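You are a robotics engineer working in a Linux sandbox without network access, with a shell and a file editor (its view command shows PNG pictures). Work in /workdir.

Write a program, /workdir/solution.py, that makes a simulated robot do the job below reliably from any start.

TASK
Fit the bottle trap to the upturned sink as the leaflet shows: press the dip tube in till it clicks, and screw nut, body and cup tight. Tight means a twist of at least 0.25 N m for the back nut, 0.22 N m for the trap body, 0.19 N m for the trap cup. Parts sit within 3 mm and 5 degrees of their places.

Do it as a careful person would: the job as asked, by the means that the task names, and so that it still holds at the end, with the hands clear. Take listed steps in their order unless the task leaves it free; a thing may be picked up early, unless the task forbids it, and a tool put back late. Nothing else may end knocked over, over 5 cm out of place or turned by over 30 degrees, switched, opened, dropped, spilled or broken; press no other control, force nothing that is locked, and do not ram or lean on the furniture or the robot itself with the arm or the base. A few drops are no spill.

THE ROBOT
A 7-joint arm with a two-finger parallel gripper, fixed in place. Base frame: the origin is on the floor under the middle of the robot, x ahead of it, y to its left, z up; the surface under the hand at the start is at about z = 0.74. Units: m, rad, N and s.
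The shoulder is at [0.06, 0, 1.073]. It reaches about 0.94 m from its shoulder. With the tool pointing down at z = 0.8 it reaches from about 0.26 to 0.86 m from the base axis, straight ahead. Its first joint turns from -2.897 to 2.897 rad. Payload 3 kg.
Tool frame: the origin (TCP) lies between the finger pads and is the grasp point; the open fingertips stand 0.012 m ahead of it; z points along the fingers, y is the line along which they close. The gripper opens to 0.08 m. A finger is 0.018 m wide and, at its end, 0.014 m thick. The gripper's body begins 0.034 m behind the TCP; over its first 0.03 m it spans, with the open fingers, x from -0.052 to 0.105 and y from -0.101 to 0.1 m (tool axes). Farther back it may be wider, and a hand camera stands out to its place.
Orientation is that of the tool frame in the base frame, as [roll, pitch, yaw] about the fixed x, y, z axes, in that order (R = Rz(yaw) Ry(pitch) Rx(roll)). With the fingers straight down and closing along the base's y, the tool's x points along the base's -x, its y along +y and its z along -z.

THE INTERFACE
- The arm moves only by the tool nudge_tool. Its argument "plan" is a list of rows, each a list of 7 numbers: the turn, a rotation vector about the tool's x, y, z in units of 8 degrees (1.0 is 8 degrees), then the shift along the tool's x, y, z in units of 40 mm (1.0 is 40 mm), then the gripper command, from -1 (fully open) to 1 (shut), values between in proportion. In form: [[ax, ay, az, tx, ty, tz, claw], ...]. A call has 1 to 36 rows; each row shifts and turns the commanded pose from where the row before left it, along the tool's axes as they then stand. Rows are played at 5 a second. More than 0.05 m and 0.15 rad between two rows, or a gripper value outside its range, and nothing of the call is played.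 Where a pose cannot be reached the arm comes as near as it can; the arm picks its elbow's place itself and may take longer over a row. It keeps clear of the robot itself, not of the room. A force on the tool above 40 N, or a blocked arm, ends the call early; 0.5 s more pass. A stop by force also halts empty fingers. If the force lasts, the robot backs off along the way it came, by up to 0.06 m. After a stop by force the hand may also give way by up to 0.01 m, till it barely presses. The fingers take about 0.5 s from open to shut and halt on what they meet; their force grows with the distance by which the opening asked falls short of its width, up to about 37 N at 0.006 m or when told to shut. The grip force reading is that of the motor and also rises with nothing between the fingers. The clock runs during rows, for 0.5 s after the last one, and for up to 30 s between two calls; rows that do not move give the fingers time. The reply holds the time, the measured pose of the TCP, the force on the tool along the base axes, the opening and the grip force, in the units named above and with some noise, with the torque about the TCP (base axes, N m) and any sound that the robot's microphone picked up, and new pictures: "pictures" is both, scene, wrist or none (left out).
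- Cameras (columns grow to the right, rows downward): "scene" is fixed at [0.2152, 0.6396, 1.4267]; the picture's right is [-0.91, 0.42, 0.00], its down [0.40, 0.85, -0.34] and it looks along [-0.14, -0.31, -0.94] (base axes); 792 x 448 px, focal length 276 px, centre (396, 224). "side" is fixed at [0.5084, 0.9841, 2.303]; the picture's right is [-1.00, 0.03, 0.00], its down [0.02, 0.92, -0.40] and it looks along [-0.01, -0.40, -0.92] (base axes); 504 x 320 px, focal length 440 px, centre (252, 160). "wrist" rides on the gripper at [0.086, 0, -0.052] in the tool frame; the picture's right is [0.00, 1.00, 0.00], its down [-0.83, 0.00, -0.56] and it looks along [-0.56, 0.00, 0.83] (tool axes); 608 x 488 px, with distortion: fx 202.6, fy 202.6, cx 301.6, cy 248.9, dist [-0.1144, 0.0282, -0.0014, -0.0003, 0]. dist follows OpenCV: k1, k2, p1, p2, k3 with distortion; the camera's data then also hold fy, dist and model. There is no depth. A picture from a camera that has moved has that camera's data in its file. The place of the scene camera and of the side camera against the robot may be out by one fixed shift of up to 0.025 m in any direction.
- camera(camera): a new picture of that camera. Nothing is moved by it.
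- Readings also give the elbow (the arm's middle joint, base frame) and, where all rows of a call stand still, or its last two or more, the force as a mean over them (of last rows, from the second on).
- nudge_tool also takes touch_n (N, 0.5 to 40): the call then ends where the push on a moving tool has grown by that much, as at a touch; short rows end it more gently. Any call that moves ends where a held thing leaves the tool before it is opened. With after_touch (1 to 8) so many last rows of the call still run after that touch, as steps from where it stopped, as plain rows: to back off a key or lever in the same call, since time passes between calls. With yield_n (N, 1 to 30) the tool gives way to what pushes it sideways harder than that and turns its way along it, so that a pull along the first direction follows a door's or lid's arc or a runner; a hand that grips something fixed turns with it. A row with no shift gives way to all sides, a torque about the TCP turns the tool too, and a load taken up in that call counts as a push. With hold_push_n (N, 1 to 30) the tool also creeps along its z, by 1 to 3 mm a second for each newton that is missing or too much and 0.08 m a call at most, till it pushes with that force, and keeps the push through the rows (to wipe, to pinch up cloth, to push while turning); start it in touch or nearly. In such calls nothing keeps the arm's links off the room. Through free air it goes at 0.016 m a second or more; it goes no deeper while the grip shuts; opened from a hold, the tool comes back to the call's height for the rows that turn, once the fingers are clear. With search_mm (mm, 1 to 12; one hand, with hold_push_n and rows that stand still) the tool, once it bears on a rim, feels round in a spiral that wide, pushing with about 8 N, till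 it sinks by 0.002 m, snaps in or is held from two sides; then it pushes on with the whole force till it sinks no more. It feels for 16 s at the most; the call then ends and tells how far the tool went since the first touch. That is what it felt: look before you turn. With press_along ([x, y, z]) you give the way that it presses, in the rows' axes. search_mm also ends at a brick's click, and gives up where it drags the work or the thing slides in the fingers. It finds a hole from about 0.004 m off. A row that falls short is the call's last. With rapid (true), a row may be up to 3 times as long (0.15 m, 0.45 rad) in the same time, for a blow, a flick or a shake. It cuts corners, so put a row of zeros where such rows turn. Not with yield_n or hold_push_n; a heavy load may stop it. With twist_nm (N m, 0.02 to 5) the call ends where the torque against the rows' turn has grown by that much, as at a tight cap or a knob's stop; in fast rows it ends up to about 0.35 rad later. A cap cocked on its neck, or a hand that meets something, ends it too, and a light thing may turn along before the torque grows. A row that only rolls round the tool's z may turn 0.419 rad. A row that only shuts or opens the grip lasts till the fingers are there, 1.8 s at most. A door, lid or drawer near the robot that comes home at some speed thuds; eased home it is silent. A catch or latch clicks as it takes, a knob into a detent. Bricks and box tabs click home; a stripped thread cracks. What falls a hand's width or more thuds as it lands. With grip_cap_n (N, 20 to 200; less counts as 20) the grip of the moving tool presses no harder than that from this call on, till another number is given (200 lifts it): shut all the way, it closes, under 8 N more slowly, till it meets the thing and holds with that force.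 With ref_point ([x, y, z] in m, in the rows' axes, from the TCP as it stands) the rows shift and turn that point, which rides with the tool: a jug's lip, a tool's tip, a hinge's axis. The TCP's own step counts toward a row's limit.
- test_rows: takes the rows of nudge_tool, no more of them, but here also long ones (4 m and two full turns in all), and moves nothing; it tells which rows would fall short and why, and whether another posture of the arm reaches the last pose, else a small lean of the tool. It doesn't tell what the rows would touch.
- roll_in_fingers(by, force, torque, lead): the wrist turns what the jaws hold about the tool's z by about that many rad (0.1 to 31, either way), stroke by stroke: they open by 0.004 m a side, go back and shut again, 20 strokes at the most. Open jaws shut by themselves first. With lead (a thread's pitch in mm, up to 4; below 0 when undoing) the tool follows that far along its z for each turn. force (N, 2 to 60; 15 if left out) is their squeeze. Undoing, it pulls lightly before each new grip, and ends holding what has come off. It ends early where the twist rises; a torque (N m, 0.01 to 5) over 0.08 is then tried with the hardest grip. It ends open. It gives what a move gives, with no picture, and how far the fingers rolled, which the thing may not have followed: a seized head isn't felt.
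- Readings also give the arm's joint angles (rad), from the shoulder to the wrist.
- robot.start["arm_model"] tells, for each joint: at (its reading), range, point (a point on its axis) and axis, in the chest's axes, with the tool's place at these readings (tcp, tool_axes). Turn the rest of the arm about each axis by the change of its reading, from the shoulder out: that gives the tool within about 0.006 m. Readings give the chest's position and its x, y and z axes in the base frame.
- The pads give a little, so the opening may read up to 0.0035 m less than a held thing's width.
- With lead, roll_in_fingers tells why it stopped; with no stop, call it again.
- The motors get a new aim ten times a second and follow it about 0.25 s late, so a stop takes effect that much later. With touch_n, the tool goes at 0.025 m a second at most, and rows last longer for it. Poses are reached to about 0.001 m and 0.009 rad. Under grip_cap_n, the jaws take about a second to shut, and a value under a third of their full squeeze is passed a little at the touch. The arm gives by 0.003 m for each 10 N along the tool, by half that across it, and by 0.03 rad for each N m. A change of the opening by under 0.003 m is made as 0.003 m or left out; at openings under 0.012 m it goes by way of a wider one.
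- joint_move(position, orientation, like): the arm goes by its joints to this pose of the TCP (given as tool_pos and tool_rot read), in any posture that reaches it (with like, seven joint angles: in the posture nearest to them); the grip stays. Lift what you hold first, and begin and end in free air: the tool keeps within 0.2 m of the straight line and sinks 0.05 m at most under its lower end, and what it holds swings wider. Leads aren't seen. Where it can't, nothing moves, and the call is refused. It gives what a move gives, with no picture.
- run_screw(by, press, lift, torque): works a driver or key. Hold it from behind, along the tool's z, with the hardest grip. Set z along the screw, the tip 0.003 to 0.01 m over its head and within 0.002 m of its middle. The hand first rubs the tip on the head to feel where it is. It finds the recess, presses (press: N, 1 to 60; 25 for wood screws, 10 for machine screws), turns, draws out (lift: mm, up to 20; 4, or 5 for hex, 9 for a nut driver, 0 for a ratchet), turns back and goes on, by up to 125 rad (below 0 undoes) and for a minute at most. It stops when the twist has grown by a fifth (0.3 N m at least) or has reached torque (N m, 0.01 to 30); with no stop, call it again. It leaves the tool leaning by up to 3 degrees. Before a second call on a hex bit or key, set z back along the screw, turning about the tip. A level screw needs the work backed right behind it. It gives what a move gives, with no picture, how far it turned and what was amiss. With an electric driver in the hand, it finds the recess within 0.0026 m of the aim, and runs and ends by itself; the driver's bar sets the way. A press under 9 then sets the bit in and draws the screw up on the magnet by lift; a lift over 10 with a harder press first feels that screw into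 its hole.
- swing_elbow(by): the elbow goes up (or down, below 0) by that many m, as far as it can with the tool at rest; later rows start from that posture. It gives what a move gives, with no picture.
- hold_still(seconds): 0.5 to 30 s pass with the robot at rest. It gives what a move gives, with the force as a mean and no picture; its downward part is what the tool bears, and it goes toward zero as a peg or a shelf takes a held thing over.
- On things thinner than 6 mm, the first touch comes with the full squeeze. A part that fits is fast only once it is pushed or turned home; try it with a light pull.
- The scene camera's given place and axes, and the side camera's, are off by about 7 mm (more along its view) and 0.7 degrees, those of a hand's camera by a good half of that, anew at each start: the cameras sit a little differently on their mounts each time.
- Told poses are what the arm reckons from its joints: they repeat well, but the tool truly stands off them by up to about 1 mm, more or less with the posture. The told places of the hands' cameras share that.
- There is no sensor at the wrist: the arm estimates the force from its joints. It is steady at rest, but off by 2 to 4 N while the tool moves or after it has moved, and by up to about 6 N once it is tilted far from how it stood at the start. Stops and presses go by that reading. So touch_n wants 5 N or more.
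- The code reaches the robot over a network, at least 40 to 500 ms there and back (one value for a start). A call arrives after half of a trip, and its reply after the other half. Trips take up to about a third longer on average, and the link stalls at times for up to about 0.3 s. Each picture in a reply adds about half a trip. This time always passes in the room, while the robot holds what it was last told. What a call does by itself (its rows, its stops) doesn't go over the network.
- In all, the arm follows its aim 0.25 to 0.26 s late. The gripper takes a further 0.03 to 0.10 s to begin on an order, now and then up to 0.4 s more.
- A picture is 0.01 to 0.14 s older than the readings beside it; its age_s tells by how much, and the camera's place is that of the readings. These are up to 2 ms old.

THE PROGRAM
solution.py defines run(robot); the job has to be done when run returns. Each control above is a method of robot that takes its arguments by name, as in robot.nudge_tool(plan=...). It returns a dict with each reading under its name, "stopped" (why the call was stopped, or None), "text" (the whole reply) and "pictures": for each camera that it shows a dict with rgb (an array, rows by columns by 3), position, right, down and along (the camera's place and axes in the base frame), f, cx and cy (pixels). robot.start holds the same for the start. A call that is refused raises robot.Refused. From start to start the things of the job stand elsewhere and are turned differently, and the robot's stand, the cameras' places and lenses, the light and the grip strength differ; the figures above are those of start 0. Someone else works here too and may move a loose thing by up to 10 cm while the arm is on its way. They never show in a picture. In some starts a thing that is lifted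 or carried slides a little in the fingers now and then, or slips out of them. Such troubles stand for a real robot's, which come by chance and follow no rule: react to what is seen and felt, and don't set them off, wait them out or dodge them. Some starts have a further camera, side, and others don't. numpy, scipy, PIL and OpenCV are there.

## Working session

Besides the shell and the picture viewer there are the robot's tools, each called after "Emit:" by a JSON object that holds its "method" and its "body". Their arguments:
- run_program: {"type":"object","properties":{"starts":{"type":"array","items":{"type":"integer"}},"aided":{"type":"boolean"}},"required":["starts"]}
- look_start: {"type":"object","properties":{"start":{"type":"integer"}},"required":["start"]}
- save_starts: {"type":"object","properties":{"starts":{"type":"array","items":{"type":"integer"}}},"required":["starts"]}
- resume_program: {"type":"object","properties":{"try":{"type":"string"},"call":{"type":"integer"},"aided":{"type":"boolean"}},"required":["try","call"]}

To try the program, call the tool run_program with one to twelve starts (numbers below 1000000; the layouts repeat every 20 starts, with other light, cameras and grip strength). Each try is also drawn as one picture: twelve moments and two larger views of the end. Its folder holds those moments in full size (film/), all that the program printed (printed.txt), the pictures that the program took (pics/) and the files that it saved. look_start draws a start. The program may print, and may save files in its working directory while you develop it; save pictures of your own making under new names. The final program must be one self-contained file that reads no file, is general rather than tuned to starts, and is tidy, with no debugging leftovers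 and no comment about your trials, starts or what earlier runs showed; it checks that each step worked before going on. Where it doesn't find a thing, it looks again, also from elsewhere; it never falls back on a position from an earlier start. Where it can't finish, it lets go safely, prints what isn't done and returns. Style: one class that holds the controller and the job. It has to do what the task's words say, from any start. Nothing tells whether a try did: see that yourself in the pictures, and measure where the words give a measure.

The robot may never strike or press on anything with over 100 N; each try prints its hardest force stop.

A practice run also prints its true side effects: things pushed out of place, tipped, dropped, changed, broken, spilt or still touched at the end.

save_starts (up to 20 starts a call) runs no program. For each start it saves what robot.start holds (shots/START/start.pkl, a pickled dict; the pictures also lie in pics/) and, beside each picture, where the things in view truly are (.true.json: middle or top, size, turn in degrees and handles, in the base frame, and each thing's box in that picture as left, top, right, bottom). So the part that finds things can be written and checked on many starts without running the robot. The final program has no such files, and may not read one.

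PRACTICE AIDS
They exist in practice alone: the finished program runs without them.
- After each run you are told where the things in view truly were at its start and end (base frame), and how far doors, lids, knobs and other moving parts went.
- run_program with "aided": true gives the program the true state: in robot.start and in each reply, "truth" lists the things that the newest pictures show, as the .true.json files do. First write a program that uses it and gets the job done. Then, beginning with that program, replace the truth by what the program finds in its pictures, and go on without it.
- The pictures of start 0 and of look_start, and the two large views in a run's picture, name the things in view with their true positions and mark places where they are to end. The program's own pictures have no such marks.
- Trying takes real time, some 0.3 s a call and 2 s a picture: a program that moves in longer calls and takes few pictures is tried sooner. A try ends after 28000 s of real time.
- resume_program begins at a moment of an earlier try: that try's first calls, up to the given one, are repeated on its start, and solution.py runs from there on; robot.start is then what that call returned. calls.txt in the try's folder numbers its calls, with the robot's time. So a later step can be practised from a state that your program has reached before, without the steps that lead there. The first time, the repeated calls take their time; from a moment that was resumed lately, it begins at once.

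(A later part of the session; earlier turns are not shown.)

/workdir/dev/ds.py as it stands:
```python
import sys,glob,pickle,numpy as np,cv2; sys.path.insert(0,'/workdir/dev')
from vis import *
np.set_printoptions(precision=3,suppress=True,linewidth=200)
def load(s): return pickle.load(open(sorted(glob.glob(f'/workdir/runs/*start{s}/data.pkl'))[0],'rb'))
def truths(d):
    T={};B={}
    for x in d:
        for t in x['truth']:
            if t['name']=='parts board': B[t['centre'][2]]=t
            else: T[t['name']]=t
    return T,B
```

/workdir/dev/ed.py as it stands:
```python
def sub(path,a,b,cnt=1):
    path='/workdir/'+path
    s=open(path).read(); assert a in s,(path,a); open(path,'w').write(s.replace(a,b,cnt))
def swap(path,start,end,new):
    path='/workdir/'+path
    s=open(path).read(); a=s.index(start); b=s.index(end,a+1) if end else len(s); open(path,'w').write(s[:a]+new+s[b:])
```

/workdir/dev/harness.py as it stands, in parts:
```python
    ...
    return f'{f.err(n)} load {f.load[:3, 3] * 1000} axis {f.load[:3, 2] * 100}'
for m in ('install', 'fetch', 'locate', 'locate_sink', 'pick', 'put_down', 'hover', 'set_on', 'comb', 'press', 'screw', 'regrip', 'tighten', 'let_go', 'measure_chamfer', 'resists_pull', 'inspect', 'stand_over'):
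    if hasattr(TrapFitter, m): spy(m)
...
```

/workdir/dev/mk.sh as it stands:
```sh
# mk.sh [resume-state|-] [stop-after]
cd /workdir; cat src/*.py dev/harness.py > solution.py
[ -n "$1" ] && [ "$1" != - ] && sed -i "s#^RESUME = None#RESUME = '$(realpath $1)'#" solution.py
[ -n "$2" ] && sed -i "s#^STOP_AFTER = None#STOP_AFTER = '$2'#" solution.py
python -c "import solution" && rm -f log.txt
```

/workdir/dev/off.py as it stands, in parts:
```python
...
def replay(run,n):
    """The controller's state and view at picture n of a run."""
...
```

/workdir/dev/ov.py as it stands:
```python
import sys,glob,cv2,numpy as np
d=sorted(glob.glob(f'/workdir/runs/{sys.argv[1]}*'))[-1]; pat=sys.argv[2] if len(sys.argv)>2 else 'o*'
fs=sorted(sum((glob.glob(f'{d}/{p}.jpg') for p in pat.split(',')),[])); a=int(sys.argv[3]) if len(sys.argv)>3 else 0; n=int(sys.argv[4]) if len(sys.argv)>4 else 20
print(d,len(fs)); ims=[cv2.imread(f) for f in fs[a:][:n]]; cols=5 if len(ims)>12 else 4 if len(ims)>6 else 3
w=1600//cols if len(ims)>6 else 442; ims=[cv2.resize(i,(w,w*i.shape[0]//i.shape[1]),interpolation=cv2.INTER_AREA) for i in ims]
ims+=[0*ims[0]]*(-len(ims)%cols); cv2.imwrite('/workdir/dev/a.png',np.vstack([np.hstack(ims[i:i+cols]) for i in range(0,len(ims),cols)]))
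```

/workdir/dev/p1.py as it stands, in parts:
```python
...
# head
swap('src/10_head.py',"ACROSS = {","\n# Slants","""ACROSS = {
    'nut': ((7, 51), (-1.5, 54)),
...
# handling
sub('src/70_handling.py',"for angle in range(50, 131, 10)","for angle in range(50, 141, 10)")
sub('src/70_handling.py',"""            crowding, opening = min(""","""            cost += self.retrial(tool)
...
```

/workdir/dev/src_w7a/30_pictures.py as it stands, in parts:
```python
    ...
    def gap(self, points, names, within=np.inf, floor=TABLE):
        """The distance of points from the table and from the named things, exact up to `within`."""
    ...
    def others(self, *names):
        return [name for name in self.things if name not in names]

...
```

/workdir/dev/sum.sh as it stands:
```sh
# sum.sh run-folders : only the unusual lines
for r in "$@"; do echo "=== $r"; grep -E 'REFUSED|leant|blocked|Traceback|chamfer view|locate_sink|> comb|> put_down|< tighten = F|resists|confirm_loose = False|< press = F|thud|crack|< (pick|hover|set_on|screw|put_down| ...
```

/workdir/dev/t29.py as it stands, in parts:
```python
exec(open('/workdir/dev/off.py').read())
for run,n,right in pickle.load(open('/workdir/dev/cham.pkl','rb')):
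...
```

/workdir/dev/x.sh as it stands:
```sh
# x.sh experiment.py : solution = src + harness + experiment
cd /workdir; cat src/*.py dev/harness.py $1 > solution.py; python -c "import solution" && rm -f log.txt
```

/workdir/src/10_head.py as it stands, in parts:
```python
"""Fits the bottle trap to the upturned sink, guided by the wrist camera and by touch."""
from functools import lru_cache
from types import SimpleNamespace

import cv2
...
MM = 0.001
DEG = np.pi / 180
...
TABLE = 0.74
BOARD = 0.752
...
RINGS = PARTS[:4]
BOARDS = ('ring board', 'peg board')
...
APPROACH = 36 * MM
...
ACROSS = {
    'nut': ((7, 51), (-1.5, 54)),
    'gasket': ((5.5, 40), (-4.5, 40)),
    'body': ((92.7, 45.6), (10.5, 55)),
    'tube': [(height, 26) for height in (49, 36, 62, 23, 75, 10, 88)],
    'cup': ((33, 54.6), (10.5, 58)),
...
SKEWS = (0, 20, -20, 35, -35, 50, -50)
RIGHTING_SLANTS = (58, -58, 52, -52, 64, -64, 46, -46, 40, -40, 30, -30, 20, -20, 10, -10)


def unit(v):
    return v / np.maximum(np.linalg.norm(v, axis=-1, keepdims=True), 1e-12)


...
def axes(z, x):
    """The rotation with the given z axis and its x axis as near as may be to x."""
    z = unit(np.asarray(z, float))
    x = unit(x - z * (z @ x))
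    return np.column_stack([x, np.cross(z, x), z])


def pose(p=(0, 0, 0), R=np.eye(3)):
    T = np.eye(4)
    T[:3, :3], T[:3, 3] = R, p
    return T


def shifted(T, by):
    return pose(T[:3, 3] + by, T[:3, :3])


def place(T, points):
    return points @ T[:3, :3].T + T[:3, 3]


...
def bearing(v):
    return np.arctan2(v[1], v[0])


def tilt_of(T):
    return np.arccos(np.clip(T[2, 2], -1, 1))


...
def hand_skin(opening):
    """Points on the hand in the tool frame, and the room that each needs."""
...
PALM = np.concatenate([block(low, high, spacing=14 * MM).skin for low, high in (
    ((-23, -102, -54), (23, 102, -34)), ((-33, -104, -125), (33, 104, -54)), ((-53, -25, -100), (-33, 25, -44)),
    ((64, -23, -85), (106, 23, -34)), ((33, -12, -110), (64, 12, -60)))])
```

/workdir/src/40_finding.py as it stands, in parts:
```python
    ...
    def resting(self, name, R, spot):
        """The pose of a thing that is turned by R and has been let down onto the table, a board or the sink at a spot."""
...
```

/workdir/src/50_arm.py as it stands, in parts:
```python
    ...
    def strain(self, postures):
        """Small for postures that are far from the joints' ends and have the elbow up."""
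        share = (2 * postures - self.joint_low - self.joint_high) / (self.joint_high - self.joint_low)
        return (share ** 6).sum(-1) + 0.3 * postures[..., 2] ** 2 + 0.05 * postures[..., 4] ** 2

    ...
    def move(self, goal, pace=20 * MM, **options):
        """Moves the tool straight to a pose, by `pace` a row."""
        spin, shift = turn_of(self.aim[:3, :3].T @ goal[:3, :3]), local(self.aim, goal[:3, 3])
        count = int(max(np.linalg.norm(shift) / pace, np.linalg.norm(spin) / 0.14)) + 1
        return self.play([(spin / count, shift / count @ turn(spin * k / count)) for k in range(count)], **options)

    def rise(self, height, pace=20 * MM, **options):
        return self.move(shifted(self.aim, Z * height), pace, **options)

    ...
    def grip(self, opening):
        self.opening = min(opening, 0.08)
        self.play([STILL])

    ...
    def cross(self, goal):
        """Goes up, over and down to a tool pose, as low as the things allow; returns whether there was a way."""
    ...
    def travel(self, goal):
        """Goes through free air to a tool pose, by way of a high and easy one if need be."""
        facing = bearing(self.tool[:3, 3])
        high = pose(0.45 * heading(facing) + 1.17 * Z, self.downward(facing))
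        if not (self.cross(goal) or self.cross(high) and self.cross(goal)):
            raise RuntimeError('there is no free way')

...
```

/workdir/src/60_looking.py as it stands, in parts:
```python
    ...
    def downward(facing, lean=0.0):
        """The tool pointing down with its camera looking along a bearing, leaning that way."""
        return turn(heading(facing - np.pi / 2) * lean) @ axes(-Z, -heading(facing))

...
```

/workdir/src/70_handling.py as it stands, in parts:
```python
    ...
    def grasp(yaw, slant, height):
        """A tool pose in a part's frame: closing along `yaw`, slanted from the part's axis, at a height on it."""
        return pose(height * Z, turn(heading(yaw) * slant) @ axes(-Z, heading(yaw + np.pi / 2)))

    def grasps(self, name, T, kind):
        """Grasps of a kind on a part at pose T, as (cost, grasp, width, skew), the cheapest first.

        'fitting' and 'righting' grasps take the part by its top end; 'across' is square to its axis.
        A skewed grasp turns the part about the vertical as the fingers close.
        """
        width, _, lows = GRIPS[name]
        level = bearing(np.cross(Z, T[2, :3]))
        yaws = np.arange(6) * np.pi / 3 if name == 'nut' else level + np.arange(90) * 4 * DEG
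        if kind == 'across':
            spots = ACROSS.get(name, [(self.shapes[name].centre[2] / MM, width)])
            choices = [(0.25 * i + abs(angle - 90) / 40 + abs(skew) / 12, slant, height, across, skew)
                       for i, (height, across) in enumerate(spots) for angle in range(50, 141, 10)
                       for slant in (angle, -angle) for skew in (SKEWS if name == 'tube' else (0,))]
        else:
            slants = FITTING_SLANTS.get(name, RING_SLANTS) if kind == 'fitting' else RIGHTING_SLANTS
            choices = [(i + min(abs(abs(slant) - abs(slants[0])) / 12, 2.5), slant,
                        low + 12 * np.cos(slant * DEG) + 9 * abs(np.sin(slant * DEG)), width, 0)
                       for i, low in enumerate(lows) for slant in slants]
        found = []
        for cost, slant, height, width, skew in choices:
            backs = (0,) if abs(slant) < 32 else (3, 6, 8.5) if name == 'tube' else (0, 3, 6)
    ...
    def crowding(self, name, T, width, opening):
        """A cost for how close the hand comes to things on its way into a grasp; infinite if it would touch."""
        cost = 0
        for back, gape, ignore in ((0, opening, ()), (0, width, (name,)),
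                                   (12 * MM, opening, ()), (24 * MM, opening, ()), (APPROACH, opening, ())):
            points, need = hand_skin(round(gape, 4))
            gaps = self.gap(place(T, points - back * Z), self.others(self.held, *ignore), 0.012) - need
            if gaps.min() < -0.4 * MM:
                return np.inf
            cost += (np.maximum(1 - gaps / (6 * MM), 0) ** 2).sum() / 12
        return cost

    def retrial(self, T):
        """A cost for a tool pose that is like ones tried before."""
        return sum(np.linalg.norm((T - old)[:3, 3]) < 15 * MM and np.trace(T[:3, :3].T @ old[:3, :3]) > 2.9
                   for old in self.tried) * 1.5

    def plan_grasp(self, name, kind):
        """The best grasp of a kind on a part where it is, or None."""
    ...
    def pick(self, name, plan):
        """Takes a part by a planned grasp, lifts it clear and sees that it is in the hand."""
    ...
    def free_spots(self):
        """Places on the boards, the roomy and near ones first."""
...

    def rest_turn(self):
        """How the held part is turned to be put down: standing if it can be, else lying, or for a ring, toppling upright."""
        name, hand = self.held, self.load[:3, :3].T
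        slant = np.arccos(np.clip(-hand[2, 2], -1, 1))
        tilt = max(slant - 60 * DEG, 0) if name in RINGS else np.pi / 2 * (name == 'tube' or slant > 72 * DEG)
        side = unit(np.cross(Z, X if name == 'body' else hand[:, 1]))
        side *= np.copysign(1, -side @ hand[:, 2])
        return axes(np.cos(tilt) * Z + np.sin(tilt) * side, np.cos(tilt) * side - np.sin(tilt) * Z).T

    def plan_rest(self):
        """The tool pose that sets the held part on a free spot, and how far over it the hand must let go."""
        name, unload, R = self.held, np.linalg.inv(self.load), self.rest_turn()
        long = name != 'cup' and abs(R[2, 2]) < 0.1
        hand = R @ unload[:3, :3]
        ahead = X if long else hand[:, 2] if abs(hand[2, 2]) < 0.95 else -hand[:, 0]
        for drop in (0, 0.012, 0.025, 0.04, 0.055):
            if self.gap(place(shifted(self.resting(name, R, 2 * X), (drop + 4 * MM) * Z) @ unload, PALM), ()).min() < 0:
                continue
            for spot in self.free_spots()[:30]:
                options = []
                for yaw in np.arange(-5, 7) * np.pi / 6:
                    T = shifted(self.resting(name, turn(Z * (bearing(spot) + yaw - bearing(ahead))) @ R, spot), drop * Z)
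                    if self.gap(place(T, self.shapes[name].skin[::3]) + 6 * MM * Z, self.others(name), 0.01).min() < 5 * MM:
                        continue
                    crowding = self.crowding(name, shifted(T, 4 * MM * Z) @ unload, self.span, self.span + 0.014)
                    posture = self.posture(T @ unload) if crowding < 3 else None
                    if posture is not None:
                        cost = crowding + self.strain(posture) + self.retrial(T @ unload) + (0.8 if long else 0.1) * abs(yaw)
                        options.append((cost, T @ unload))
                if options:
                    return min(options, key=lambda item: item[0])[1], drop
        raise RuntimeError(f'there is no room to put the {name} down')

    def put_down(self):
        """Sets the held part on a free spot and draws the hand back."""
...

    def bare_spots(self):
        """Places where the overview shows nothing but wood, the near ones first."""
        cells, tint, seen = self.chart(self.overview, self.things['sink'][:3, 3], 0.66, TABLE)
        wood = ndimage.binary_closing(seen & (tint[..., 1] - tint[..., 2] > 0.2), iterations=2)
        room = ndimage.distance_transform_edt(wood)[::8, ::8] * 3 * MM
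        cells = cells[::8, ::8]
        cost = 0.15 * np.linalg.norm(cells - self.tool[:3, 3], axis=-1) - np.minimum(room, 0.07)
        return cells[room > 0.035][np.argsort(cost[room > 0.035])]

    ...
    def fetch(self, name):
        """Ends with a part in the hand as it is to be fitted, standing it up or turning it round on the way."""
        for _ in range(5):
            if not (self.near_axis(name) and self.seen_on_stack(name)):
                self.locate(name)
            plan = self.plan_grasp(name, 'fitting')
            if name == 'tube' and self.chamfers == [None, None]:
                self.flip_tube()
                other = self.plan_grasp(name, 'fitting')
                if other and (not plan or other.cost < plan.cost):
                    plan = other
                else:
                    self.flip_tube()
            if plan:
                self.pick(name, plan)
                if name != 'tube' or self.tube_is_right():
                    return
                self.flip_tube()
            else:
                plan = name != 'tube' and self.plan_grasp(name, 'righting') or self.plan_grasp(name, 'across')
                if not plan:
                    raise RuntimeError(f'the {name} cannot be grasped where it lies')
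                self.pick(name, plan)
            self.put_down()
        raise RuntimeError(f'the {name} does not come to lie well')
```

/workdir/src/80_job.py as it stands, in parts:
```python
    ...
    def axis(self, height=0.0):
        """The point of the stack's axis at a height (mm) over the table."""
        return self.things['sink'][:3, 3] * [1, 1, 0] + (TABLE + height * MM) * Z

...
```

Emit:
{"method": "run_program", "body": {"starts": [24,27,28,29,30,31], "aided": true}}

```text
start 24: the program ran to its end; ended at 378 s after 176 calls; force stops 0; side effects: none; picture: runs/044_start24/film.png
truly, at the start (base frame, m): upturned steel sink middle [0.347, 0.353, 0.807], turned 55.0 degrees; rubber seal middle [0.149, 0.583, 0.762], turned -55.0 degrees; plastic washer middle [0.086, 0.674, 0.762], turned -55.0 degrees; stepped gasket middle [0.122, 0.733, 0.757], turned 123.0 degrees; back nut middle [0.236, 0.702, 0.756], turned -76.0 degrees; trap body middle [0.501, 0.156, 0.777], turned -10.0 degrees; dip tube middle [0.613, 0.233, 0.765], turned -11.0 degrees; trap cup middle [0.692, 0.185, 0.778], turned -53.0 degrees; parts board middle [0.105, 0.62, 0.75], turned -55.0 degrees; leaflet middle [0.627, 0.523, 0.873], turned -45.0 degrees
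truly, at the end (base frame, m): 
seal: stopped in row 5: the held thing left the tool; the commanded pose is now the measured one
seal: fitted
washer: fitted
nut: the held thing left the tool; the commanded pose is now the measured one
nut: the nut cannot be grasped where it lies
nut: the nut cannot be grasped where it lies
nut: the nut cannot be grasped where it lies
nut: the nut cannot be grasped where it lies
nut: the nut cannot be grasped where it lies
nut: the nut cannot be grasped where it lies
nut: the nut cannot be grasped where it lies
nut: the nut cannot be grasped where it lies
Stopped: the nut could not be fitted. Not done: nut, gasket, body, tube, cup.
calls 176 pics 61 clock 378.0 real 342

start 27: the program ran to its end; ended at 1042 s after 448 calls; force stops 0; side effects: none; picture: runs/044_start27/film.png
truly, at the start (base frame, m): upturned steel sink middle [0.298, 0.383, 0.807], turned -46.0 degrees; rubber seal middle [0.165, 0.65, 0.762], turned -49.0 degrees; plastic washer middle [0.093, 0.734, 0.762], turned -49.0 degrees; stepped gasket middle [0.154, 0.834, 0.757], turned -139.0 degrees; back nut middle [0.26, 0.758, 0.755], turned 59.0 degrees; trap body middle [0.537, 0.299, 0.777], turned -77.0 degrees; dip tube middle [0.774, 0.214, 0.764], turned -161.0 degrees; trap cup middle [0.687, 0.189, 0.778], turned -137.0 degrees; leaflet middle [0.592, 0.642, 0.873], turned -40.0 degrees
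truly, at the end (base frame, m): upturned steel sink middle [0.297, 0.382, 0.807], turned -46.0 degrees; rubber seal middle [0.297, 0.382, 0.83], turned -128.0 degrees; plastic washer middle [0.297, 0.382, 0.835], turned -30.0 degrees; back nut middle [0.297, 0.382, 0.844], turned 118.0 degrees; trap body middle [0.3, 0.369, 0.909], turned -81.0 degrees; trap cup middle [0.297, 0.382, 0.969], turned 104.0 degrees
seal: fitted
washer: fitted
nut: fitted
gasket: fitted
body: fitted
tube: fitted
cup: fitted
calls 448 pics 87 clock 1042.2 real 1192

start 28: the program ran to its end; ended at 1374 s after 597 calls; force stops 0; side effects: none; picture: runs/044_start28/film.png
truly, at the start (base frame, m): upturned steel sink middle [0.473, 0.375, 0.807], turned -44.0 degrees; rubber seal middle [0.3, 0.54, 0.762], turned -47.0 degrees; plastic washer middle [0.226, 0.621, 0.762], turned -47.0 degrees; stepped gasket middle [0.183, 0.512, 0.757], turned 4.0 degrees; back nut middle [0.376, 0.654, 0.758], turned 138.0 degrees; trap body middle [0.643, 0.257, 0.771], turned 77.0 degrees; dip tube middle [0.636, 0.115, 0.765], turned 91.0 degrees; trap cup middle [0.75, 0.106, 0.778], turned 148.0 degrees; parts board middle [0.704, 0.11, 0.761], turned -45.0 degrees
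truly, at the end (base frame, m): upturned steel sink middle [0.473, 0.376, 0.807], turned -44.0 degrees; rubber seal middle [0.473, 0.377, 0.83], turned -118.0 degrees; plastic washer middle [0.473, 0.376, 0.835], turned -28.0 degrees; back nut middle [0.473, 0.376, 0.844], turned -115.0 degrees; trap body middle [0.467, 0.364, 0.909], turned -117.0 degrees; trap cup middle [0.473, 0.376, 0.969], turned 30.0 degrees; leaflet middle [0.698, 0.546, 0.873], turned -41.0 degrees
seal: fitted
washer: fitted
nut: fitted
gasket: fitted
body: stopped in row 6: the held thing left the tool; the commanded pose is now the measured one
body: stopped in row 4: the held thing left the tool; the commanded pose is now the measured one
body: fitted
tube: fitted
cup: fitted
calls 597 pics 119 clock 1373.9 real 1581

start 29: the program ran to its end; ended at 922 s after 427 calls; force stops 0; side effects: none; picture: runs/044_start29/film.png
truly, at the start (base frame, m): upturned steel sink middle [0.394, 0.44, 0.807], turned -47.0 degrees; rubber seal middle [0.201, 0.597, 0.762], turned -51.0 degrees; plastic washer middle [0.132, 0.683, 0.762], turned -51.0 degrees; stepped gasket middle [0.182, 0.734, 0.757], turned 54.0 degrees; back nut middle [0.302, 0.634, 0.759], turned -71.0 degrees; trap body middle [0.513, 0.237, 0.775], turned -9.0 degrees; dip tube middle [0.648, 0.248, 0.765], turned 106.0 degrees; trap cup middle [0.767, 0.205, 0.778], turned -17.0 degrees
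truly, at the end (base frame, m): upturned steel sink middle [0.394, 0.441, 0.807], turned -47.0 degrees; rubber seal middle [0.394, 0.441, 0.83], turned -134.0 degrees; back nut middle [0.394, 0.441, 0.844], turned 95.0 degrees; trap body middle [0.388, 0.429, 0.909], turned -120.0 degrees; trap cup middle [0.394, 0.441, 0.969], turned -137.0 degrees; leaflet middle [0.578, 0.657, 0.873], turned -43.0 degrees
seal: fitted
washer: fitted
nut: fitted
gasket: fitted
body: fitted
tube: fitted
cup: fitted
calls 427 pics 86 clock 921.9 real 1081

start 30: the program ran to its end; ended at 1064 s after 507 calls; force stops 0; side effects: none; picture: runs/044_start30/film.png
truly, at the start (base frame, m): upturned steel sink middle [0.46, 0.376, 0.807], turned 136.0 degrees; rubber seal middle [0.255, 0.579, 0.762], turned -41.0 degrees; plastic washer middle [0.172, 0.651, 0.762], turned -41.0 degrees; stepped gasket middle [0.217, 0.759, 0.757], turned -105.0 degrees; back nut middle [0.339, 0.548, 0.756], turned 60.0 degrees; trap body middle [0.499, 0.137, 0.776], turned -155.0 degrees; dip tube middle [0.581, 0.207, 0.764], turned 35.0 degrees; trap cup middle [0.799, 0.16, 0.778], turned -152.0 degrees; parts board middle [0.653, 0.139, 0.761], turned -41.0 degrees
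truly, at the end (base frame, m): upturned steel sink middle [0.461, 0.377, 0.807], turned 137.0 degrees; rubber seal middle [0.461, 0.378, 0.83], turned -131.0 degrees; plastic washer middle [0.46, 0.377, 0.835], turned -40.0 degrees; back nut middle [0.461, 0.377, 0.844], turned -101.0 degrees; trap body middle [0.458, 0.364, 0.909], turned -100.0 degrees; trap cup middle [0.461, 0.377, 0.969], turned 70.0 degrees; leaflet middle [0.602, 0.625, 0.873], turned -45.0 degrees
seal: fitted
washer: fitted
nut: fitted
gasket: fitted
body: the fingers do not sit well on the body
body: fitted
tube: the held thing left the tool; the commanded pose is now the measured one
tube: fitted
cup: fitted
calls 507 pics 108 clock 1064.2 real 1283

start 31: the program ran to its end; ended at 889 s after 437 calls; force stops 0; side effects: none; picture: runs/044_start31/film.png
truly, at the start (base frame, m): upturned steel sink middle [0.383, 0.415, 0.807], turned -52.0 degrees; rubber seal middle [0.23, 0.605, 0.762], turned -45.0 degrees; plastic washer middle [0.152, 0.682, 0.762], turned -45.0 degrees; stepped gasket middle [0.098, 0.598, 0.757], turned -86.0 degrees; back nut middle [0.12, 0.77, 0.756], turned -79.0 degrees; trap body middle [0.573, 0.228, 0.777], turned 58.0 degrees; dip tube middle [0.761, 0.121, 0.764], turned -170.0 degrees; trap cup middle [0.68, 0.131, 0.778], turned -115.0 degrees; parts board middle [0.18, 0.633, 0.75], turned -45.0 degrees
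truly, at the end (base frame, m): upturned steel sink middle [0.385, 0.417, 0.807], turned -52.0 degrees; rubber seal middle [0.384, 0.417, 0.83], turned -126.0 degrees; back nut middle [0.385, 0.417, 0.844], turned -44.0 degrees; trap body middle [0.387, 0.404, 0.909], turned -80.0 degrees; trap cup middle [0.385, 0.417, 0.969], turned 130.0 degrees
seal: fitted
washer: fitted
nut: fitted
gasket: fitted
body: fitted
tube: fitted
cup: fitted
calls 437 pics 81 clock 889.2 real 1175
```

```bash
cd /workdir; sh dev/sum.sh runs/044_*; grep -v '\] *\. ' runs/044_start24/log.txt | awk -F'[][ ]' '$2>=100 && $2<=150' | cut -c1-200 | head -60
```

```text
=== runs/044_start24
[39 88s]      < pick = RAISED RuntimeError('stopped in row 5: the held thing left the tool; the commanded pose is now the measured one')  (9s)
[108 222s]      < hover = RAISED RuntimeError('the held thing left the tool; the commanded pose is now the measured one')  (4s)
[108 222s]    < set_on = RAISED RuntimeError('the held thing left the tool; the commanded pose is now the measured one')  (4s)
[122 255s]        < confirm_loose = False nut at [353.7 385.9 835.3] tilt 1.2 err [ 117.7 -316.1   39.3] true tilt 20 (8s)
lowers: 133.500 x1, 98.000 x1,
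=== runs/044_start27
[217 498s]      > put_down
[334 767s]        < chamfer view = 0.196  (1s)
[334 767s]      > put_down
[359 820s]        < chamfer view = 1.256  (1s)
lowers: 133.500 x1, 98.000 x1, 103.000 x1, 132.000 x1, 127.000 x1, 149.000 x1, 209.500 x1,
=== runs/044_start28
[221 493s]      > put_down
[243 543s]      < pick = RAISED RuntimeError('stopped in row 6: the held thing left the tool; the commanded pose is now the measured one')  (8s)
[258 576s]        . nudge 4  p [251.  480.5 979.8] e [0. 0. 0.] F [ 0.4 -1.3 -1.5] tz -0.03 op 0.0 j7 -2.01 heard: thud | stopped in row 4: the held thing left the tool; 
[258 576s]      < hover = RAISED RuntimeError('stopped in row 4: the held thing left the tool; the commanded pose is now the measured one')  (2s)
[258 576s]    < set_on = RAISED RuntimeError('stopped in row 4: the held thing left the tool; the commanded pose is now the measured one')  (2s)
[264 587s]        < confirm_loose = False body at [247.5 467.7 800.1] tilt 0.2 err [-85.5  26.7  27.1] true tilt 103 (7s)
[272 631s]        < confirm_loose = False unknown (16s)
[276 641s]        < confirm_loose = False unknown (8s)
[278 649s]        < confirm_loose = False unknown (6s)
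[286 686s]        < confirm_loose = False unknown (14s)
[303 727s]      > put_down
[327 778s]      > put_down
[433 1035s]        < chamfer view = -0.001  (1s)
[433 1035s]      > put_down
[458 1087s]        < chamfer view = 1.350  (1s)
lowers: 133.500 x1, 98.000 x1, 103.000 x1, 132.000 x1, 127.000 x1, 149.000 x18, 209.500 x1,
=== runs/044_start29
[206 444s]      > put_down
[308 666s]        < chamfer view = 0.091  (1s)
[308 666s]      > put_down
[335 715s]        < chamfer view = 1.252  (0s)
lowers: 133.500 x1, 98.000 x1, 103.000 x1, 132.000 x1, 127.000 x1, 149.000 x1, 209.500 x1,
=== runs/044_start30
[239 488s]      > put_down
[296 622s]    < screw = RAISED RuntimeError('the fingers do not sit well on the body')  (135s)
[355 750s]        < chamfer view = 0.050  (1s)
[355 750s]      > put_down
[378 792s]        REFUSED joint_move it found no way there; nothing moved
[380 794s]      < measure_chamfer = RAISED RuntimeError('the held thing left the tool; the commanded pose is now the measured one')  (3s)
[386 805s]        < confirm_loose = False tube at [735.6 212.9 765.4] tilt 88.6 err [42.6 36.9  1.4] true tilt 90 (6s)
[406 843s]        < chamfer view = 1.199  (1s)
lowers: 133.500 x1, 98.000 x1, 103.000 x1, 132.000 x2, 127.000 x1, 149.000 x1, 209.500 x4,
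=== runs/044_start31
[152 302s]      < tighten = False  (30s)
[231 448s]      > put_down
[232 450s]        REFUSED joint_move it found no way there; nothing moved
[330 666s]        < chamfer view = 1.279  (0s)
lowers: 133.500 x1, 98.000 x1, 103.000 x1, 132.000 x1, 127.000 x1, 149.000 x1, 209.500 x1,
[107 218s]        < check_load view = None nut at [234.9 701.7 796.6] tilt 19.9 err [-1.1 -0.3  0.6] true tilt 20 load [-0.6  0.  18.3] axis [   0.   -0. -100.] (0s)
[107 218s]      < pick = None  (14s)
[107 218s]    < fetch = None  (21s)
[107 218s]    > set_on nut
[107 218s]      > hover nut
[108 222s]      < hover = RAISED RuntimeError('the held thing left the tool; the commanded pose is now the measured one')  (4s)
[108 222s]    < set_on = RAISED RuntimeError('the held thing left the tool; the commanded pose is now the measured one')  (4s)
[108 222s]    > let_go
[110 225s]    < let_go = None  (2s)
[110 225s]    > inspect nut
[110 225s]      > seen_on_stack nut
[114 233s]        < track_stack [view,view] = True sink at [347.5 353.2 807. ] tilt 0.0 err [ 0.5  0.2 -0. ] true tilt 0 axis [347.5 353.2 740. ] (0s)
[114 233s]      < seen_on_stack = False nut at [353.7 385.9 835.3] tilt 1.2 err [ 117.7 -316.1   39.3] true tilt 20 sink at [347.5 353.2 807. ] tilt 0.0 err [ 0.5  0.2 -0. ] true tilt 0 (9s)
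[114 233s]    < inspect = False  (9s)
[114 233s]    > fetch nut
[114 233s]      > seen_on_stack nut
[118 244s]        < track_stack [view,view] = True sink at [347.4 353.2 807. ] tilt 0.0 err [ 0.4  0.2 -0. ] true tilt 0 axis [347.4 353.2 740. ] (0s)
[118 244s]      < seen_on_stack = False nut at [353.7 385.9 835.3] tilt 1.2 err [ 117.7 -316.1   39.3] true tilt 20 sink at [347.4 353.2 807. ] tilt 0.0 err [ 0.4  0.2 -0. ] true tilt 0 (11s)
[118 244s]      > locate nut
[118 244s]        > confirm_loose nut [353.7 385.9 835.3]
[122 255s]          < match nut = [-0.000,[349.1 380.7 819.6]]  (2s)
[122 255s]        < confirm_loose = False nut at [353.7 385.9 835.3] tilt 1.2 err [ 117.7 -316.1   39.3] true tilt 20 (8s)
[126 262s]        < match nut = [0.529,[407.4 569.1 745.9]]  (2s)
[126 262s]        < match nut = [0.251,[257.  529.2 769.4]]  (2s)
[126 262s]        < match nut = [0.068,[404.4 151.8 759.8]]  (2s)
[126 262s]        < match nut = [0.289,[162.9 572.7 775.6]]  (2s)
[126 262s]        < match nut = [0.009,[211.3 314.5 763.8]]  (2s)
[126 262s]        < match nut = [0.040,[419.4 340.9 849.8]]  (2s)
[126 262s]        < match nut = [0.000,[381.3 389.3 827.6]]  (2s)
[126 262s]        < match nut = [0.007,[322.6 449.4 850.3]]  (2s)
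[126 262s]        < match nut = [0.000,[295.5 372.5 827. ]]  (2s)
[126 262s]        < match nut = [0.000,[292.3 369.1 827. ]]  (2s)
[126 262s]        < match nut = [0.000,[295.4 321.8 840.7]]  (2s)
[126 262s]        < match nut = [0.000,[358.  299.6 824.1]]  (2s)
[126 262s]        < match nut = [0.160,[411.4 307.4 845.9]]  (2s)
[126 262s]        > confirm_loose nut [405.3 566.6 752.1]
[130 292s]          < match nut = [0.703,[407.5 568.2 753.4]]  (2s)
[130 292s]        < confirm_loose = True nut at [407.5 568.2 747. ] tilt 180.0 err [ 171.5 -133.8  -49. ] true tilt 20 (15s)
[130 292s]      < locate = None  (50s)
[130 292s]      < plan_grasp nut = None  (0s)
[130 292s]      < plan_grasp nut = None  (0s)
[130 292s]      < plan_grasp nut = None  (0s)
[130 292s]    < fetch = RAISED RuntimeError('the nut cannot be grasped where it lies')  (61s)
[130 292s]    > let_go
[132 298s]    < let_go = None  (2s)
[132 298s]    > fetch nut
[132 298s]      > locate nut
[132 298s]        > confirm_loose nut [407.5 568.2 747. ]
[136 303s]          < match nut = [0.691,[407.3 568.1 753.5]]  (2s)
[136 303s]        < confirm_loose = True nut at [407.5 568.2 747. ] tilt 180.0 err [ 171.5 -133.8  -49. ] true tilt 20 (6s)
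[136 303s]      < locate = None  (6s)
[136 303s]      < plan_grasp nut = None  (0s)
[136 303s]      < plan_grasp nut = None  (0s)
[136 303s]      < plan_grasp nut = None  (0s)
[136 303s]    < fetch = RAISED RuntimeError('the nut cannot be grasped where it lies')  (6s)
[136 303s]    > let_go
[138 309s]    < let_go = None  (2s)
[138 309s]    > fetch nut
[138 309s]      > locate nut
[138 309s]        > confirm_loose nut [407.5 568.2 747. ]
```

```bash
cd /workdir; python dev/ov.py runs/044_start24 'o*_loose_nut' 2 6; ls runs/044_start24 | head -5; ls runs/044_start24/film
```

```text
calls.txt
film
film.png
log.txt
m001.pkl
00_0s.png
01_20s.png
02_45s.png
03_78s.png
04_96s.png
05_117s.png
06_152s.png
07_180s.png
08_216s.png
09_258s.png
10_337s.png
11_378s.pngTraceback (most recent call last):
  File "/workdir/dev/ov.py", line 2, in <module>
    d=sorted(glob.glob(f'/workdir/runs/{sys.argv[1]}*'))[-1]; pat=sys.argv[2] if len(sys.argv)>2 else 'o*'
      ~~~~~~~~~~~~~~~~~~~~~~~~~~~~~~~~~~~~~~~~~~~~~~~~~~^^^^
IndexError: list index out of range
```

View /workdir/dev/a.png

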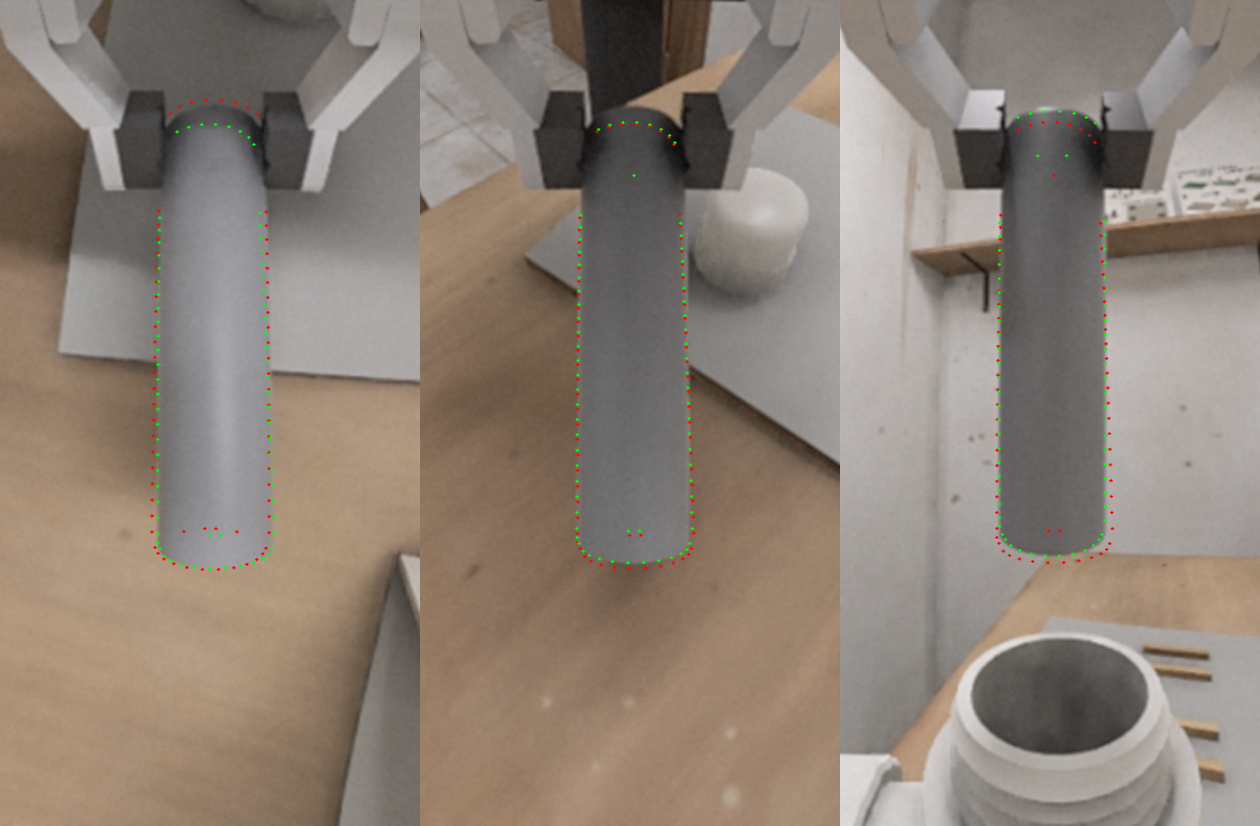

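View /workdir/runs/044_start24/film.png

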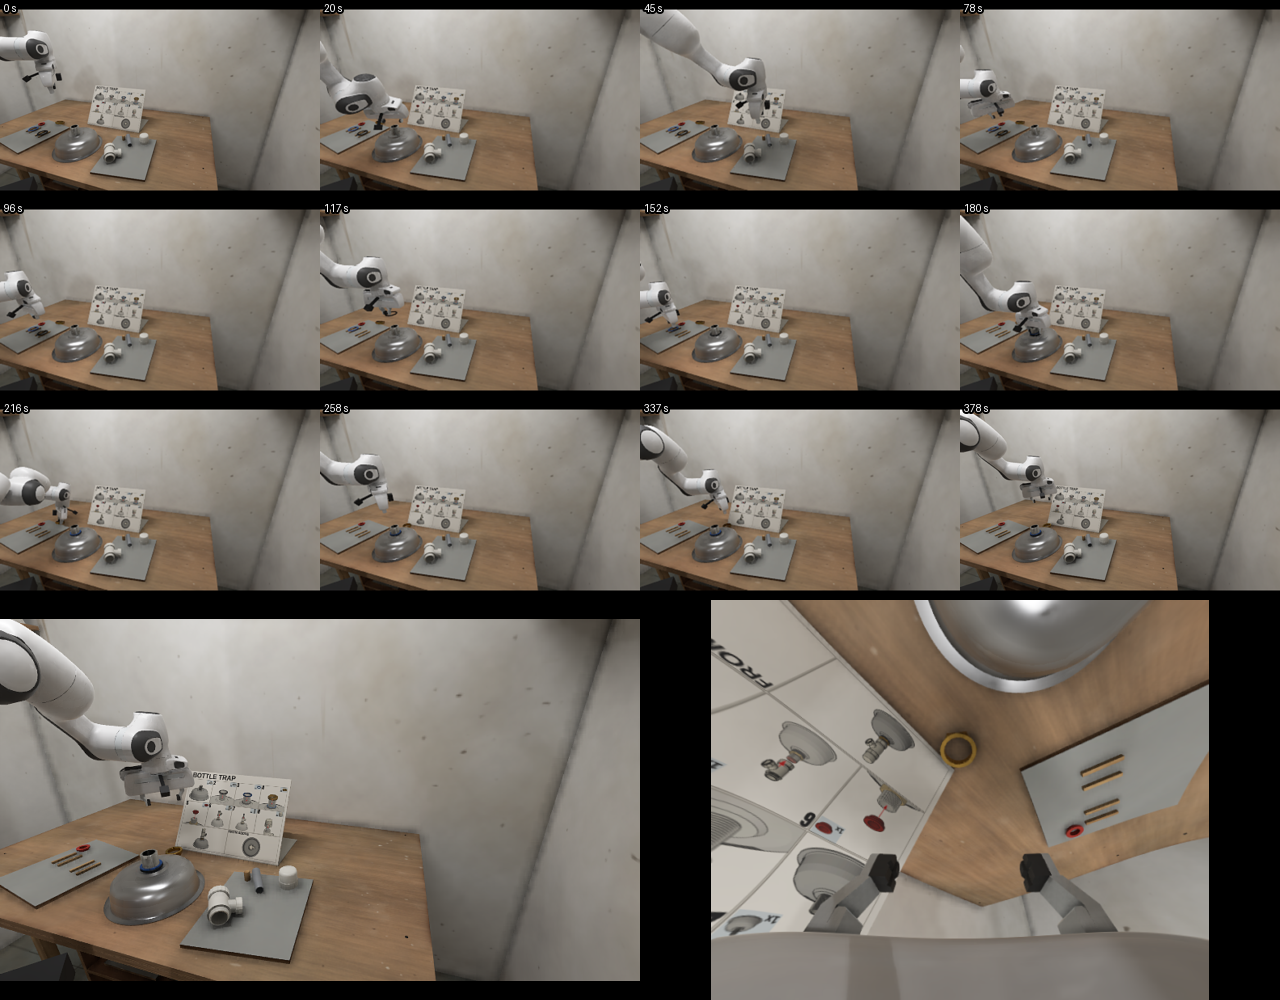

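```bash
cd /workdir; python - <<'E'
import sys; sys.path.insert(0,'dev')
from ed import *
F='src/70_handling.py'
sub(F,'''        'fitting' and 'righting' grasps take the part by its top end; 'across' is square to its axis.
''','''        'fitting' and 'righting' grasps take the part by its top end, 'across' by its side, 'upturned' by its bottom.
''')
sub(F,'''        yaws = np.arange(6) * np.pi / 3 if name == 'nut' else level + np.arange(90) * 4 * DEG
        if kind == 'across':
            spots = ACROSS.get(name, [(self.shapes[name].centre[2] / MM, width)])
            choices = [(0.25 * i + abs(angle - 90) / 40 + abs(skew) / 12, slant, height, across, skew)
                       for i, (height, across) in enumerate(spots) for angle in range(50, 141, 10)
''','''        yaws = np.arange(6) * np.pi / 3 if name == 'nut' and kind != 'upturned' else level + np.arange(90) * 4 * DEG
        if kind in SIDE_SLANTS:
            spots = ACROSS.get(name, [(self.shapes[name].centre[2] / MM, width)])
            choices = [(0.25 * i + abs(angle - SIDE_SLANTS[kind][0]) / 40 + abs(skew) / 12, slant, height, across, skew)
                       for i, (height, across) in enumerate(spots) for angle in SIDE_SLANTS[kind]
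''')
sub('src/10_head.py','''

def unit(v):''','''SIDE_SLANTS = {'across': (90, 80, 100, 70, 110, 60, 120, 50, 130, 140), 'upturned': (180, 170, 160, 150)}


def unit(v):''')
sub('src/10_head.py','10, -10)\nSIDE','10, -10)\nSIDE')
swap(F,'    def rest_turn(self):','            for spot in self.free_spots()','''    def rest_turn(self, drop):
        """How the held part is turned to be put down: as near to upright as leaves the hand clear, or None."""
        name, unload = self.held, np.linalg.inv(self.load)
        slant = np.arccos(np.clip(-unload[2, 2], -1, 1)) / DEG
        if name != 'tube' and slant > 145:
            tilts = [180]
        elif name in RINGS:
            tilts = np.arange(max(slant - 60, 0), 97 if slant > 95 else 46, 4)
        else:
            tilts = [90 if name == 'tube' or slant > 72 else 0]
        side = unit(np.cross(Z, X if name == 'body' else unload[:3, 1]))
        side *= np.copysign(1, -side @ unload[:3, 2])
        for tilt in np.array(tilts) * DEG:
            R = axes(np.cos(tilt) * Z + np.sin(tilt) * side, np.cos(tilt) * side - np.sin(tilt) * Z).T
            if place(self.resting(name, R, 2 * X) @ unload, PALM)[:, 2].min() + drop > TABLE + MM:
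                return R
        return None

    def plan_rest(self):
        """The tool pose that sets the held part on a free spot, and how far over it the hand must let go."""
        name, unload = self.held, np.linalg.inv(self.load)
        for drop in (0, 0.006, 0.012, 0.02, 0.03, 0.045, 0.06):
            R = self.rest_turn(drop)
            if R is None:
                continue
            long, hand = name in ('body', 'tube') and abs(R[2, 2]) < 0.1, R @ unload[:3, :3]
            ahead = X if long else hand[:, 2] if abs(hand[2, 2]) < 0.95 else -hand[:, 0]
''')
sub(F,'''    def bare_spots(self):''','''    def drag(self, name):
        """Draws a part that no grasp reaches toward more room, with the shut fingertips in its bore or on its back."""
        centre, skin = self.centre(name), place(self.things[name], self.shapes[name].skin[::3])
        stroke = 70 * MM if name in RINGS else 35 * MM
        bottom = skin[:, 2].min()
        in_the_way = self.others(name, *BOARDS * (bottom > BOARD - 3 * MM))
        ways = []
        for way in map(heading, np.arange(16) * np.pi / 8):
            gaps = [self.gap(skin + way * stroke * share, in_the_way, 0.06, -1).clip(max=0.06) for share in (0.3, 0.6, 1)]
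            if np.min(gaps) > -2 * MM:
                ways.append((gaps[-1].mean() - 0.1 * abs(np.linalg.norm((centre + way * stroke)[:2]) - 0.58), way))
        for _, way in sorted(ways, key=lambda item: -item[0]):
            options = []
            for facing, lean in product(bearing(way) + np.arange(12) * np.pi / 6, (0, 0.25, -0.2, 0.5)):
                R = self.downward(facing, lean)
                tip = pose(R=R) @ pose(-12 * MM * Z)
                low = shifted(tip, [*centre[:2], bottom + (1.5 + 9 * abs(np.sin(lean))) * MM])
                room = min(self.room(shifted(low, way * stroke * share + 10 * MM * Z), 0, (name,)) for share in (0, 0.5, 1))
                posture = self.posture(low) if room > 3 * MM else None
                if posture is not None:
                    options.append((self.strain(posture) + 2 * abs(lean) + self.retrial(low) - 100 * room, low))
            if options:
                low = min(options, key=lambda item: item[0])[1]
                self.tried.append(low)
                self.grip(0)
                self.travel(shifted(low, (np.ptp(skin[:, 2]) + 15 * MM) * Z))
                self.move(low, MM, touch_n=5)
                self.move(shifted(self.aim, way * stroke), 3 * MM, touch_n=12)
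                self.things[name] = shifted(self.things[name], (self.tool - low)[:3, 3] * (X + Y) * 0.7)
                self.rise(0.06, 8 * MM)
                return
        raise RuntimeError(f'the {name} cannot be reached where it lies')

    def bare_spots(self):''')
swap(F,'''            else:
                plan = name != 'tube' and self.plan_grasp(name, 'righting')''','''            self.put_down()
        raise RuntimeError(f'the {name} does not come''','''            else:
                kinds = ('across',) if name == 'tube' else ('righting', 'across', 'upturned')
                plan = next(filter(None, (self.plan_grasp(name, kind) for kind in kinds)), None)
                if not plan:
                    self.drag(name)
                    continue
                self.pick(name, plan)
''')
sub('src/10_head.py','from functools import lru_cache\n','from functools import lru_cache\nfrom itertools import product\n')
sub('dev/harness.py',"'stand_over'):","'stand_over', 'drag'):")
E
grep -n -B2 -A3 'SIDE_SLANTS = ' src/10_head.py; cat dev/x.sh; cat dev/e1.py; ls runs/044_start24/*.pkl | grep s_
```

```text
103-SKEWS = (0, 20, -20, 35, -35, 50, -50)
104-RIGHTING_SLANTS = (58, -58, 52, -52, 64, -64, 46, -46, 40, -40, 30, -30, 20, -20, 10, -10)
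105:SIDE_SLANTS = {'across': (90, 80, 100, 70, 110, 60, 120, 50, 130, 140), 'upturned': (180, 170, 160, 150)}
106-
107-
108-def unit(v):
# x.sh experiment.py : solution = src + harness + experiment
cd /workdir; cat src/*.py dev/harness.py $1 > solution.py; python -c "import solution" && rm -f log.txt

def run(robot):
    f = Spy(robot)
    np.set_printoptions(precision=2)
    f.rise(0.05)
    for spin, shift in (((0,0,0),(0.04,0.14,0.26)), ((0,0,0),(-0.04,-0.14,-0.26)), ((0,0,0),(0.44,0.56,0.849)),((0,0,0),(-0.44,-0.56,-0.849)),
                        ((0.4,1.4,2.6),(0,0,0)), ((-0.4,-1.4,-2.6),(0,0,0)), ((0.04,0.14,0.26),(0,0,0)), ((-0.04,-0.14,-0.26),(0,0,0))):
      for opt in ({}, {'touch_n': 10}):
        a = f.tool
        rows = [[*(np.array(spin)*1e-3/(8*DEG)).tolist(), *(np.array(shift)/40).tolist(), -1]] * 36
        for _ in range(2):
            f.reading = robot.nudge_tool(plan=rows, **opt)
        d = np.linalg.inv(a) @ f.tool
        print(spin, shift, opt, '->', turn_of(d[:3,:3])*1000/72, d[:3,3]*1000/72)
runs/044_start24/s_nut_95.pkl
runs/044_start24/s_seal_28.pkl
runs/044_start24/s_washer_67.pkl
```

```bash
cd /workdir; python - <<'E'
import sys; sys.path.insert(0,'dev')
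from ed import *
F='src/70_handling.py'
sub(F,'''        for back, gape, ignore in ((0, opening, ()), (0, width, (name,)),
                                   (12 * MM, opening, ()), (24 * MM, opening, ()), (APPROACH, opening, ())):
            points, need = hand_skin(round(gape, 4))
            gaps = self.gap(place(T, points - back * Z), self.others(self.held, *ignore), 0.012) - need
''','''        for back, gape in ((0, opening), (0, width), (12 * MM, opening), (24 * MM, opening), (APPROACH, opening)):
            points, need = hand_skin(round(gape, 4))
            names = self.others(self.held, name if gape == width else None)
            gaps = self.gap(place(T, points - back * Z), names, 0.012) - need
''')
swap(F,'    def drag(self, name):','    def bare_spots(self):','''    def plan_drag(self, name):
        """Where the shut fingertips are let down on a part, and the stroke that draws it toward more room."""
        centre, skin = self.centre(name), place(self.things[name], self.shapes[name].skin[::3])
        bottom, strokes = skin[:, 2].min(), []
        in_the_way = self.others(name) if bottom < BOARD - 3 * MM else self.others(name, *BOARDS)
        for way in map(heading, np.arange(16) * np.pi / 8):
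            stroke = way * (70 if name in RINGS else 35) * MM
            gaps = np.minimum(self.gap(np.array([skin + stroke * k / 3 for k in (1, 2, 3)]), in_the_way, 0.06, -1), 0.06)
            if gaps.min() > -2 * MM:
                strokes.append((0.1 * abs(np.linalg.norm((centre + stroke)[:2]) - 0.58) - gaps[-1].mean(), stroke))
        for _, stroke in sorted(strokes, key=lambda item: item[0]):
            options = []
            for facing, lean in product(bearing(stroke) + np.arange(12) * np.pi / 6, (0, 0.2, -0.25, -0.5)):
                tips = [*centre[:2], bottom + (1.5 + 9 * abs(np.sin(lean))) * MM]
                low = pose(tips, self.downward(facing, lean)) @ pose(-12 * MM * Z)
                crowding = sum(self.crowding(name, shifted(low, stroke * k / 2), 0, 0) for k in range(3)) / 3
                posture = self.posture(low) if crowding < np.inf else None
                if posture is not None:
                    options.append((crowding + self.strain(posture) + self.retrial(low) + 4 * abs(lean), low))
            if options:
                return min(options, key=lambda item: item[0])[1], stroke
        raise RuntimeError(f'the {name} cannot be reached where it lies')

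    def drag(self, name):
        """Draws a part that no grasp reaches into the open, with the fingertips in its bore or on its back."""
        low, stroke = self.plan_drag(name)
        self.tried.append(low)
        self.grip(0)
        self.travel(shifted(low, Z * (2 * (self.centre(name)[2] - low[2, 3]) + 40 * MM)))
        self.move(low, MM, touch_n=5)
        self.move(shifted(self.aim, stroke), 3 * MM, touch_n=12)
        self.things[name] = shifted(self.things[name], 0.7 * (self.tool - low)[:3, 3] * (X + Y))
        self.rise(0.06, 8 * MM)

''')
E
cat > dev/t31.py <<'E'
exec(open('/workdir/dev/off.py').read())
f,v=replay('044_start24',48)
print(f.things['nut'][:3,3], tilt_of(f.things['nut'])/DEG)
for k in ('fitting','righting','across','upturned'):
    t=time.time(); p=f.plan_grasp('nut',k); print(k,p and (p.cost,np.arccos(-p.grasp[2,2])/DEG,p.grasp[2,3]),time.time()-t)
t=time.time(); print(f.plan_drag('nut'),time.time()-t)
if p:
    f.held='nut'; f.load=np.linalg.inv(p.grasp); f.span=p.width; print(f.plan_rest())
E
python dev/t31.py
```

```text
[0.41 0.57 0.75] 180.0
fitting None 0.00252532958984375
righting None 0.006052732467651367
across None 0.2727808952331543
upturned (np.float64(0.49446800543848535), np.float64(179.99999879258172), np.float64(-0.004499999999999999)) 1.6421151161193848
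(array([[-0.98,  0.  ,  0.2 ,  0.41],
       [ 0.  ,  1.  , -0.  ,  0.57],
       [-0.2 ,  0.  , -0.98,  0.76],
       [ 0.  ,  0.  ,  0.  ,  1.  ]]), array([-0.07,  0.  ,  0.  ])) 0.5127162933349609
(array([[ 0.95, -0.3 ,  0.  ,  0.2 ],
       [-0.3 , -0.95, -0.  ,  0.62],
       [ 0.  , -0.  , -1.  ,  0.77],
       [ 0.  ,  0.  ,  0.  ,  1.  ]]), 0)
```

```bash
cd /workdir; python - <<'E'
import sys; sys.path.insert(0,'dev')
from ed import *
F='src/70_handling.py'
sub(F,'''        self.move(low, MM, touch_n=5)
        self.move(shifted(self.aim, stroke), 3 * MM, touch_n=12)
''','''        on_top = self.move(low, MM, touch_n=5)
        self.move(shifted(self.aim, stroke), 2 * MM, **{'hold_push_n': 4} if on_top else {'touch_n': 12})
''')
sub(F,'''(70 if name in RINGS else 35) * MM''','''(70 if name in RINGS else 30) * MM''')
sub(F,'''                tips = [*centre[:2], bottom + (1.5 + 9 * abs(np.sin(lean))) * MM]
''','''                tips = centre * (X + Y) - 6 * MM * unit(stroke) + Z * (bottom + (1.5 + 9 * abs(np.sin(lean))) * MM)
''')
E
sh dev/mk.sh runs/044_start24/s_nut_95.pkl nut; sed -n 128,134p runs/044_start24/calls.txt | cut -c1-150
```

```text
128 288.3 s nudge_tool
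129 291.4 s joint_move
130 292.2 s nudge_tool
131 295.6 s nudge_tool
132 297.5 s nudge_tool
133 298.5 s joint_move
134 299.4 s nudge_tool
```

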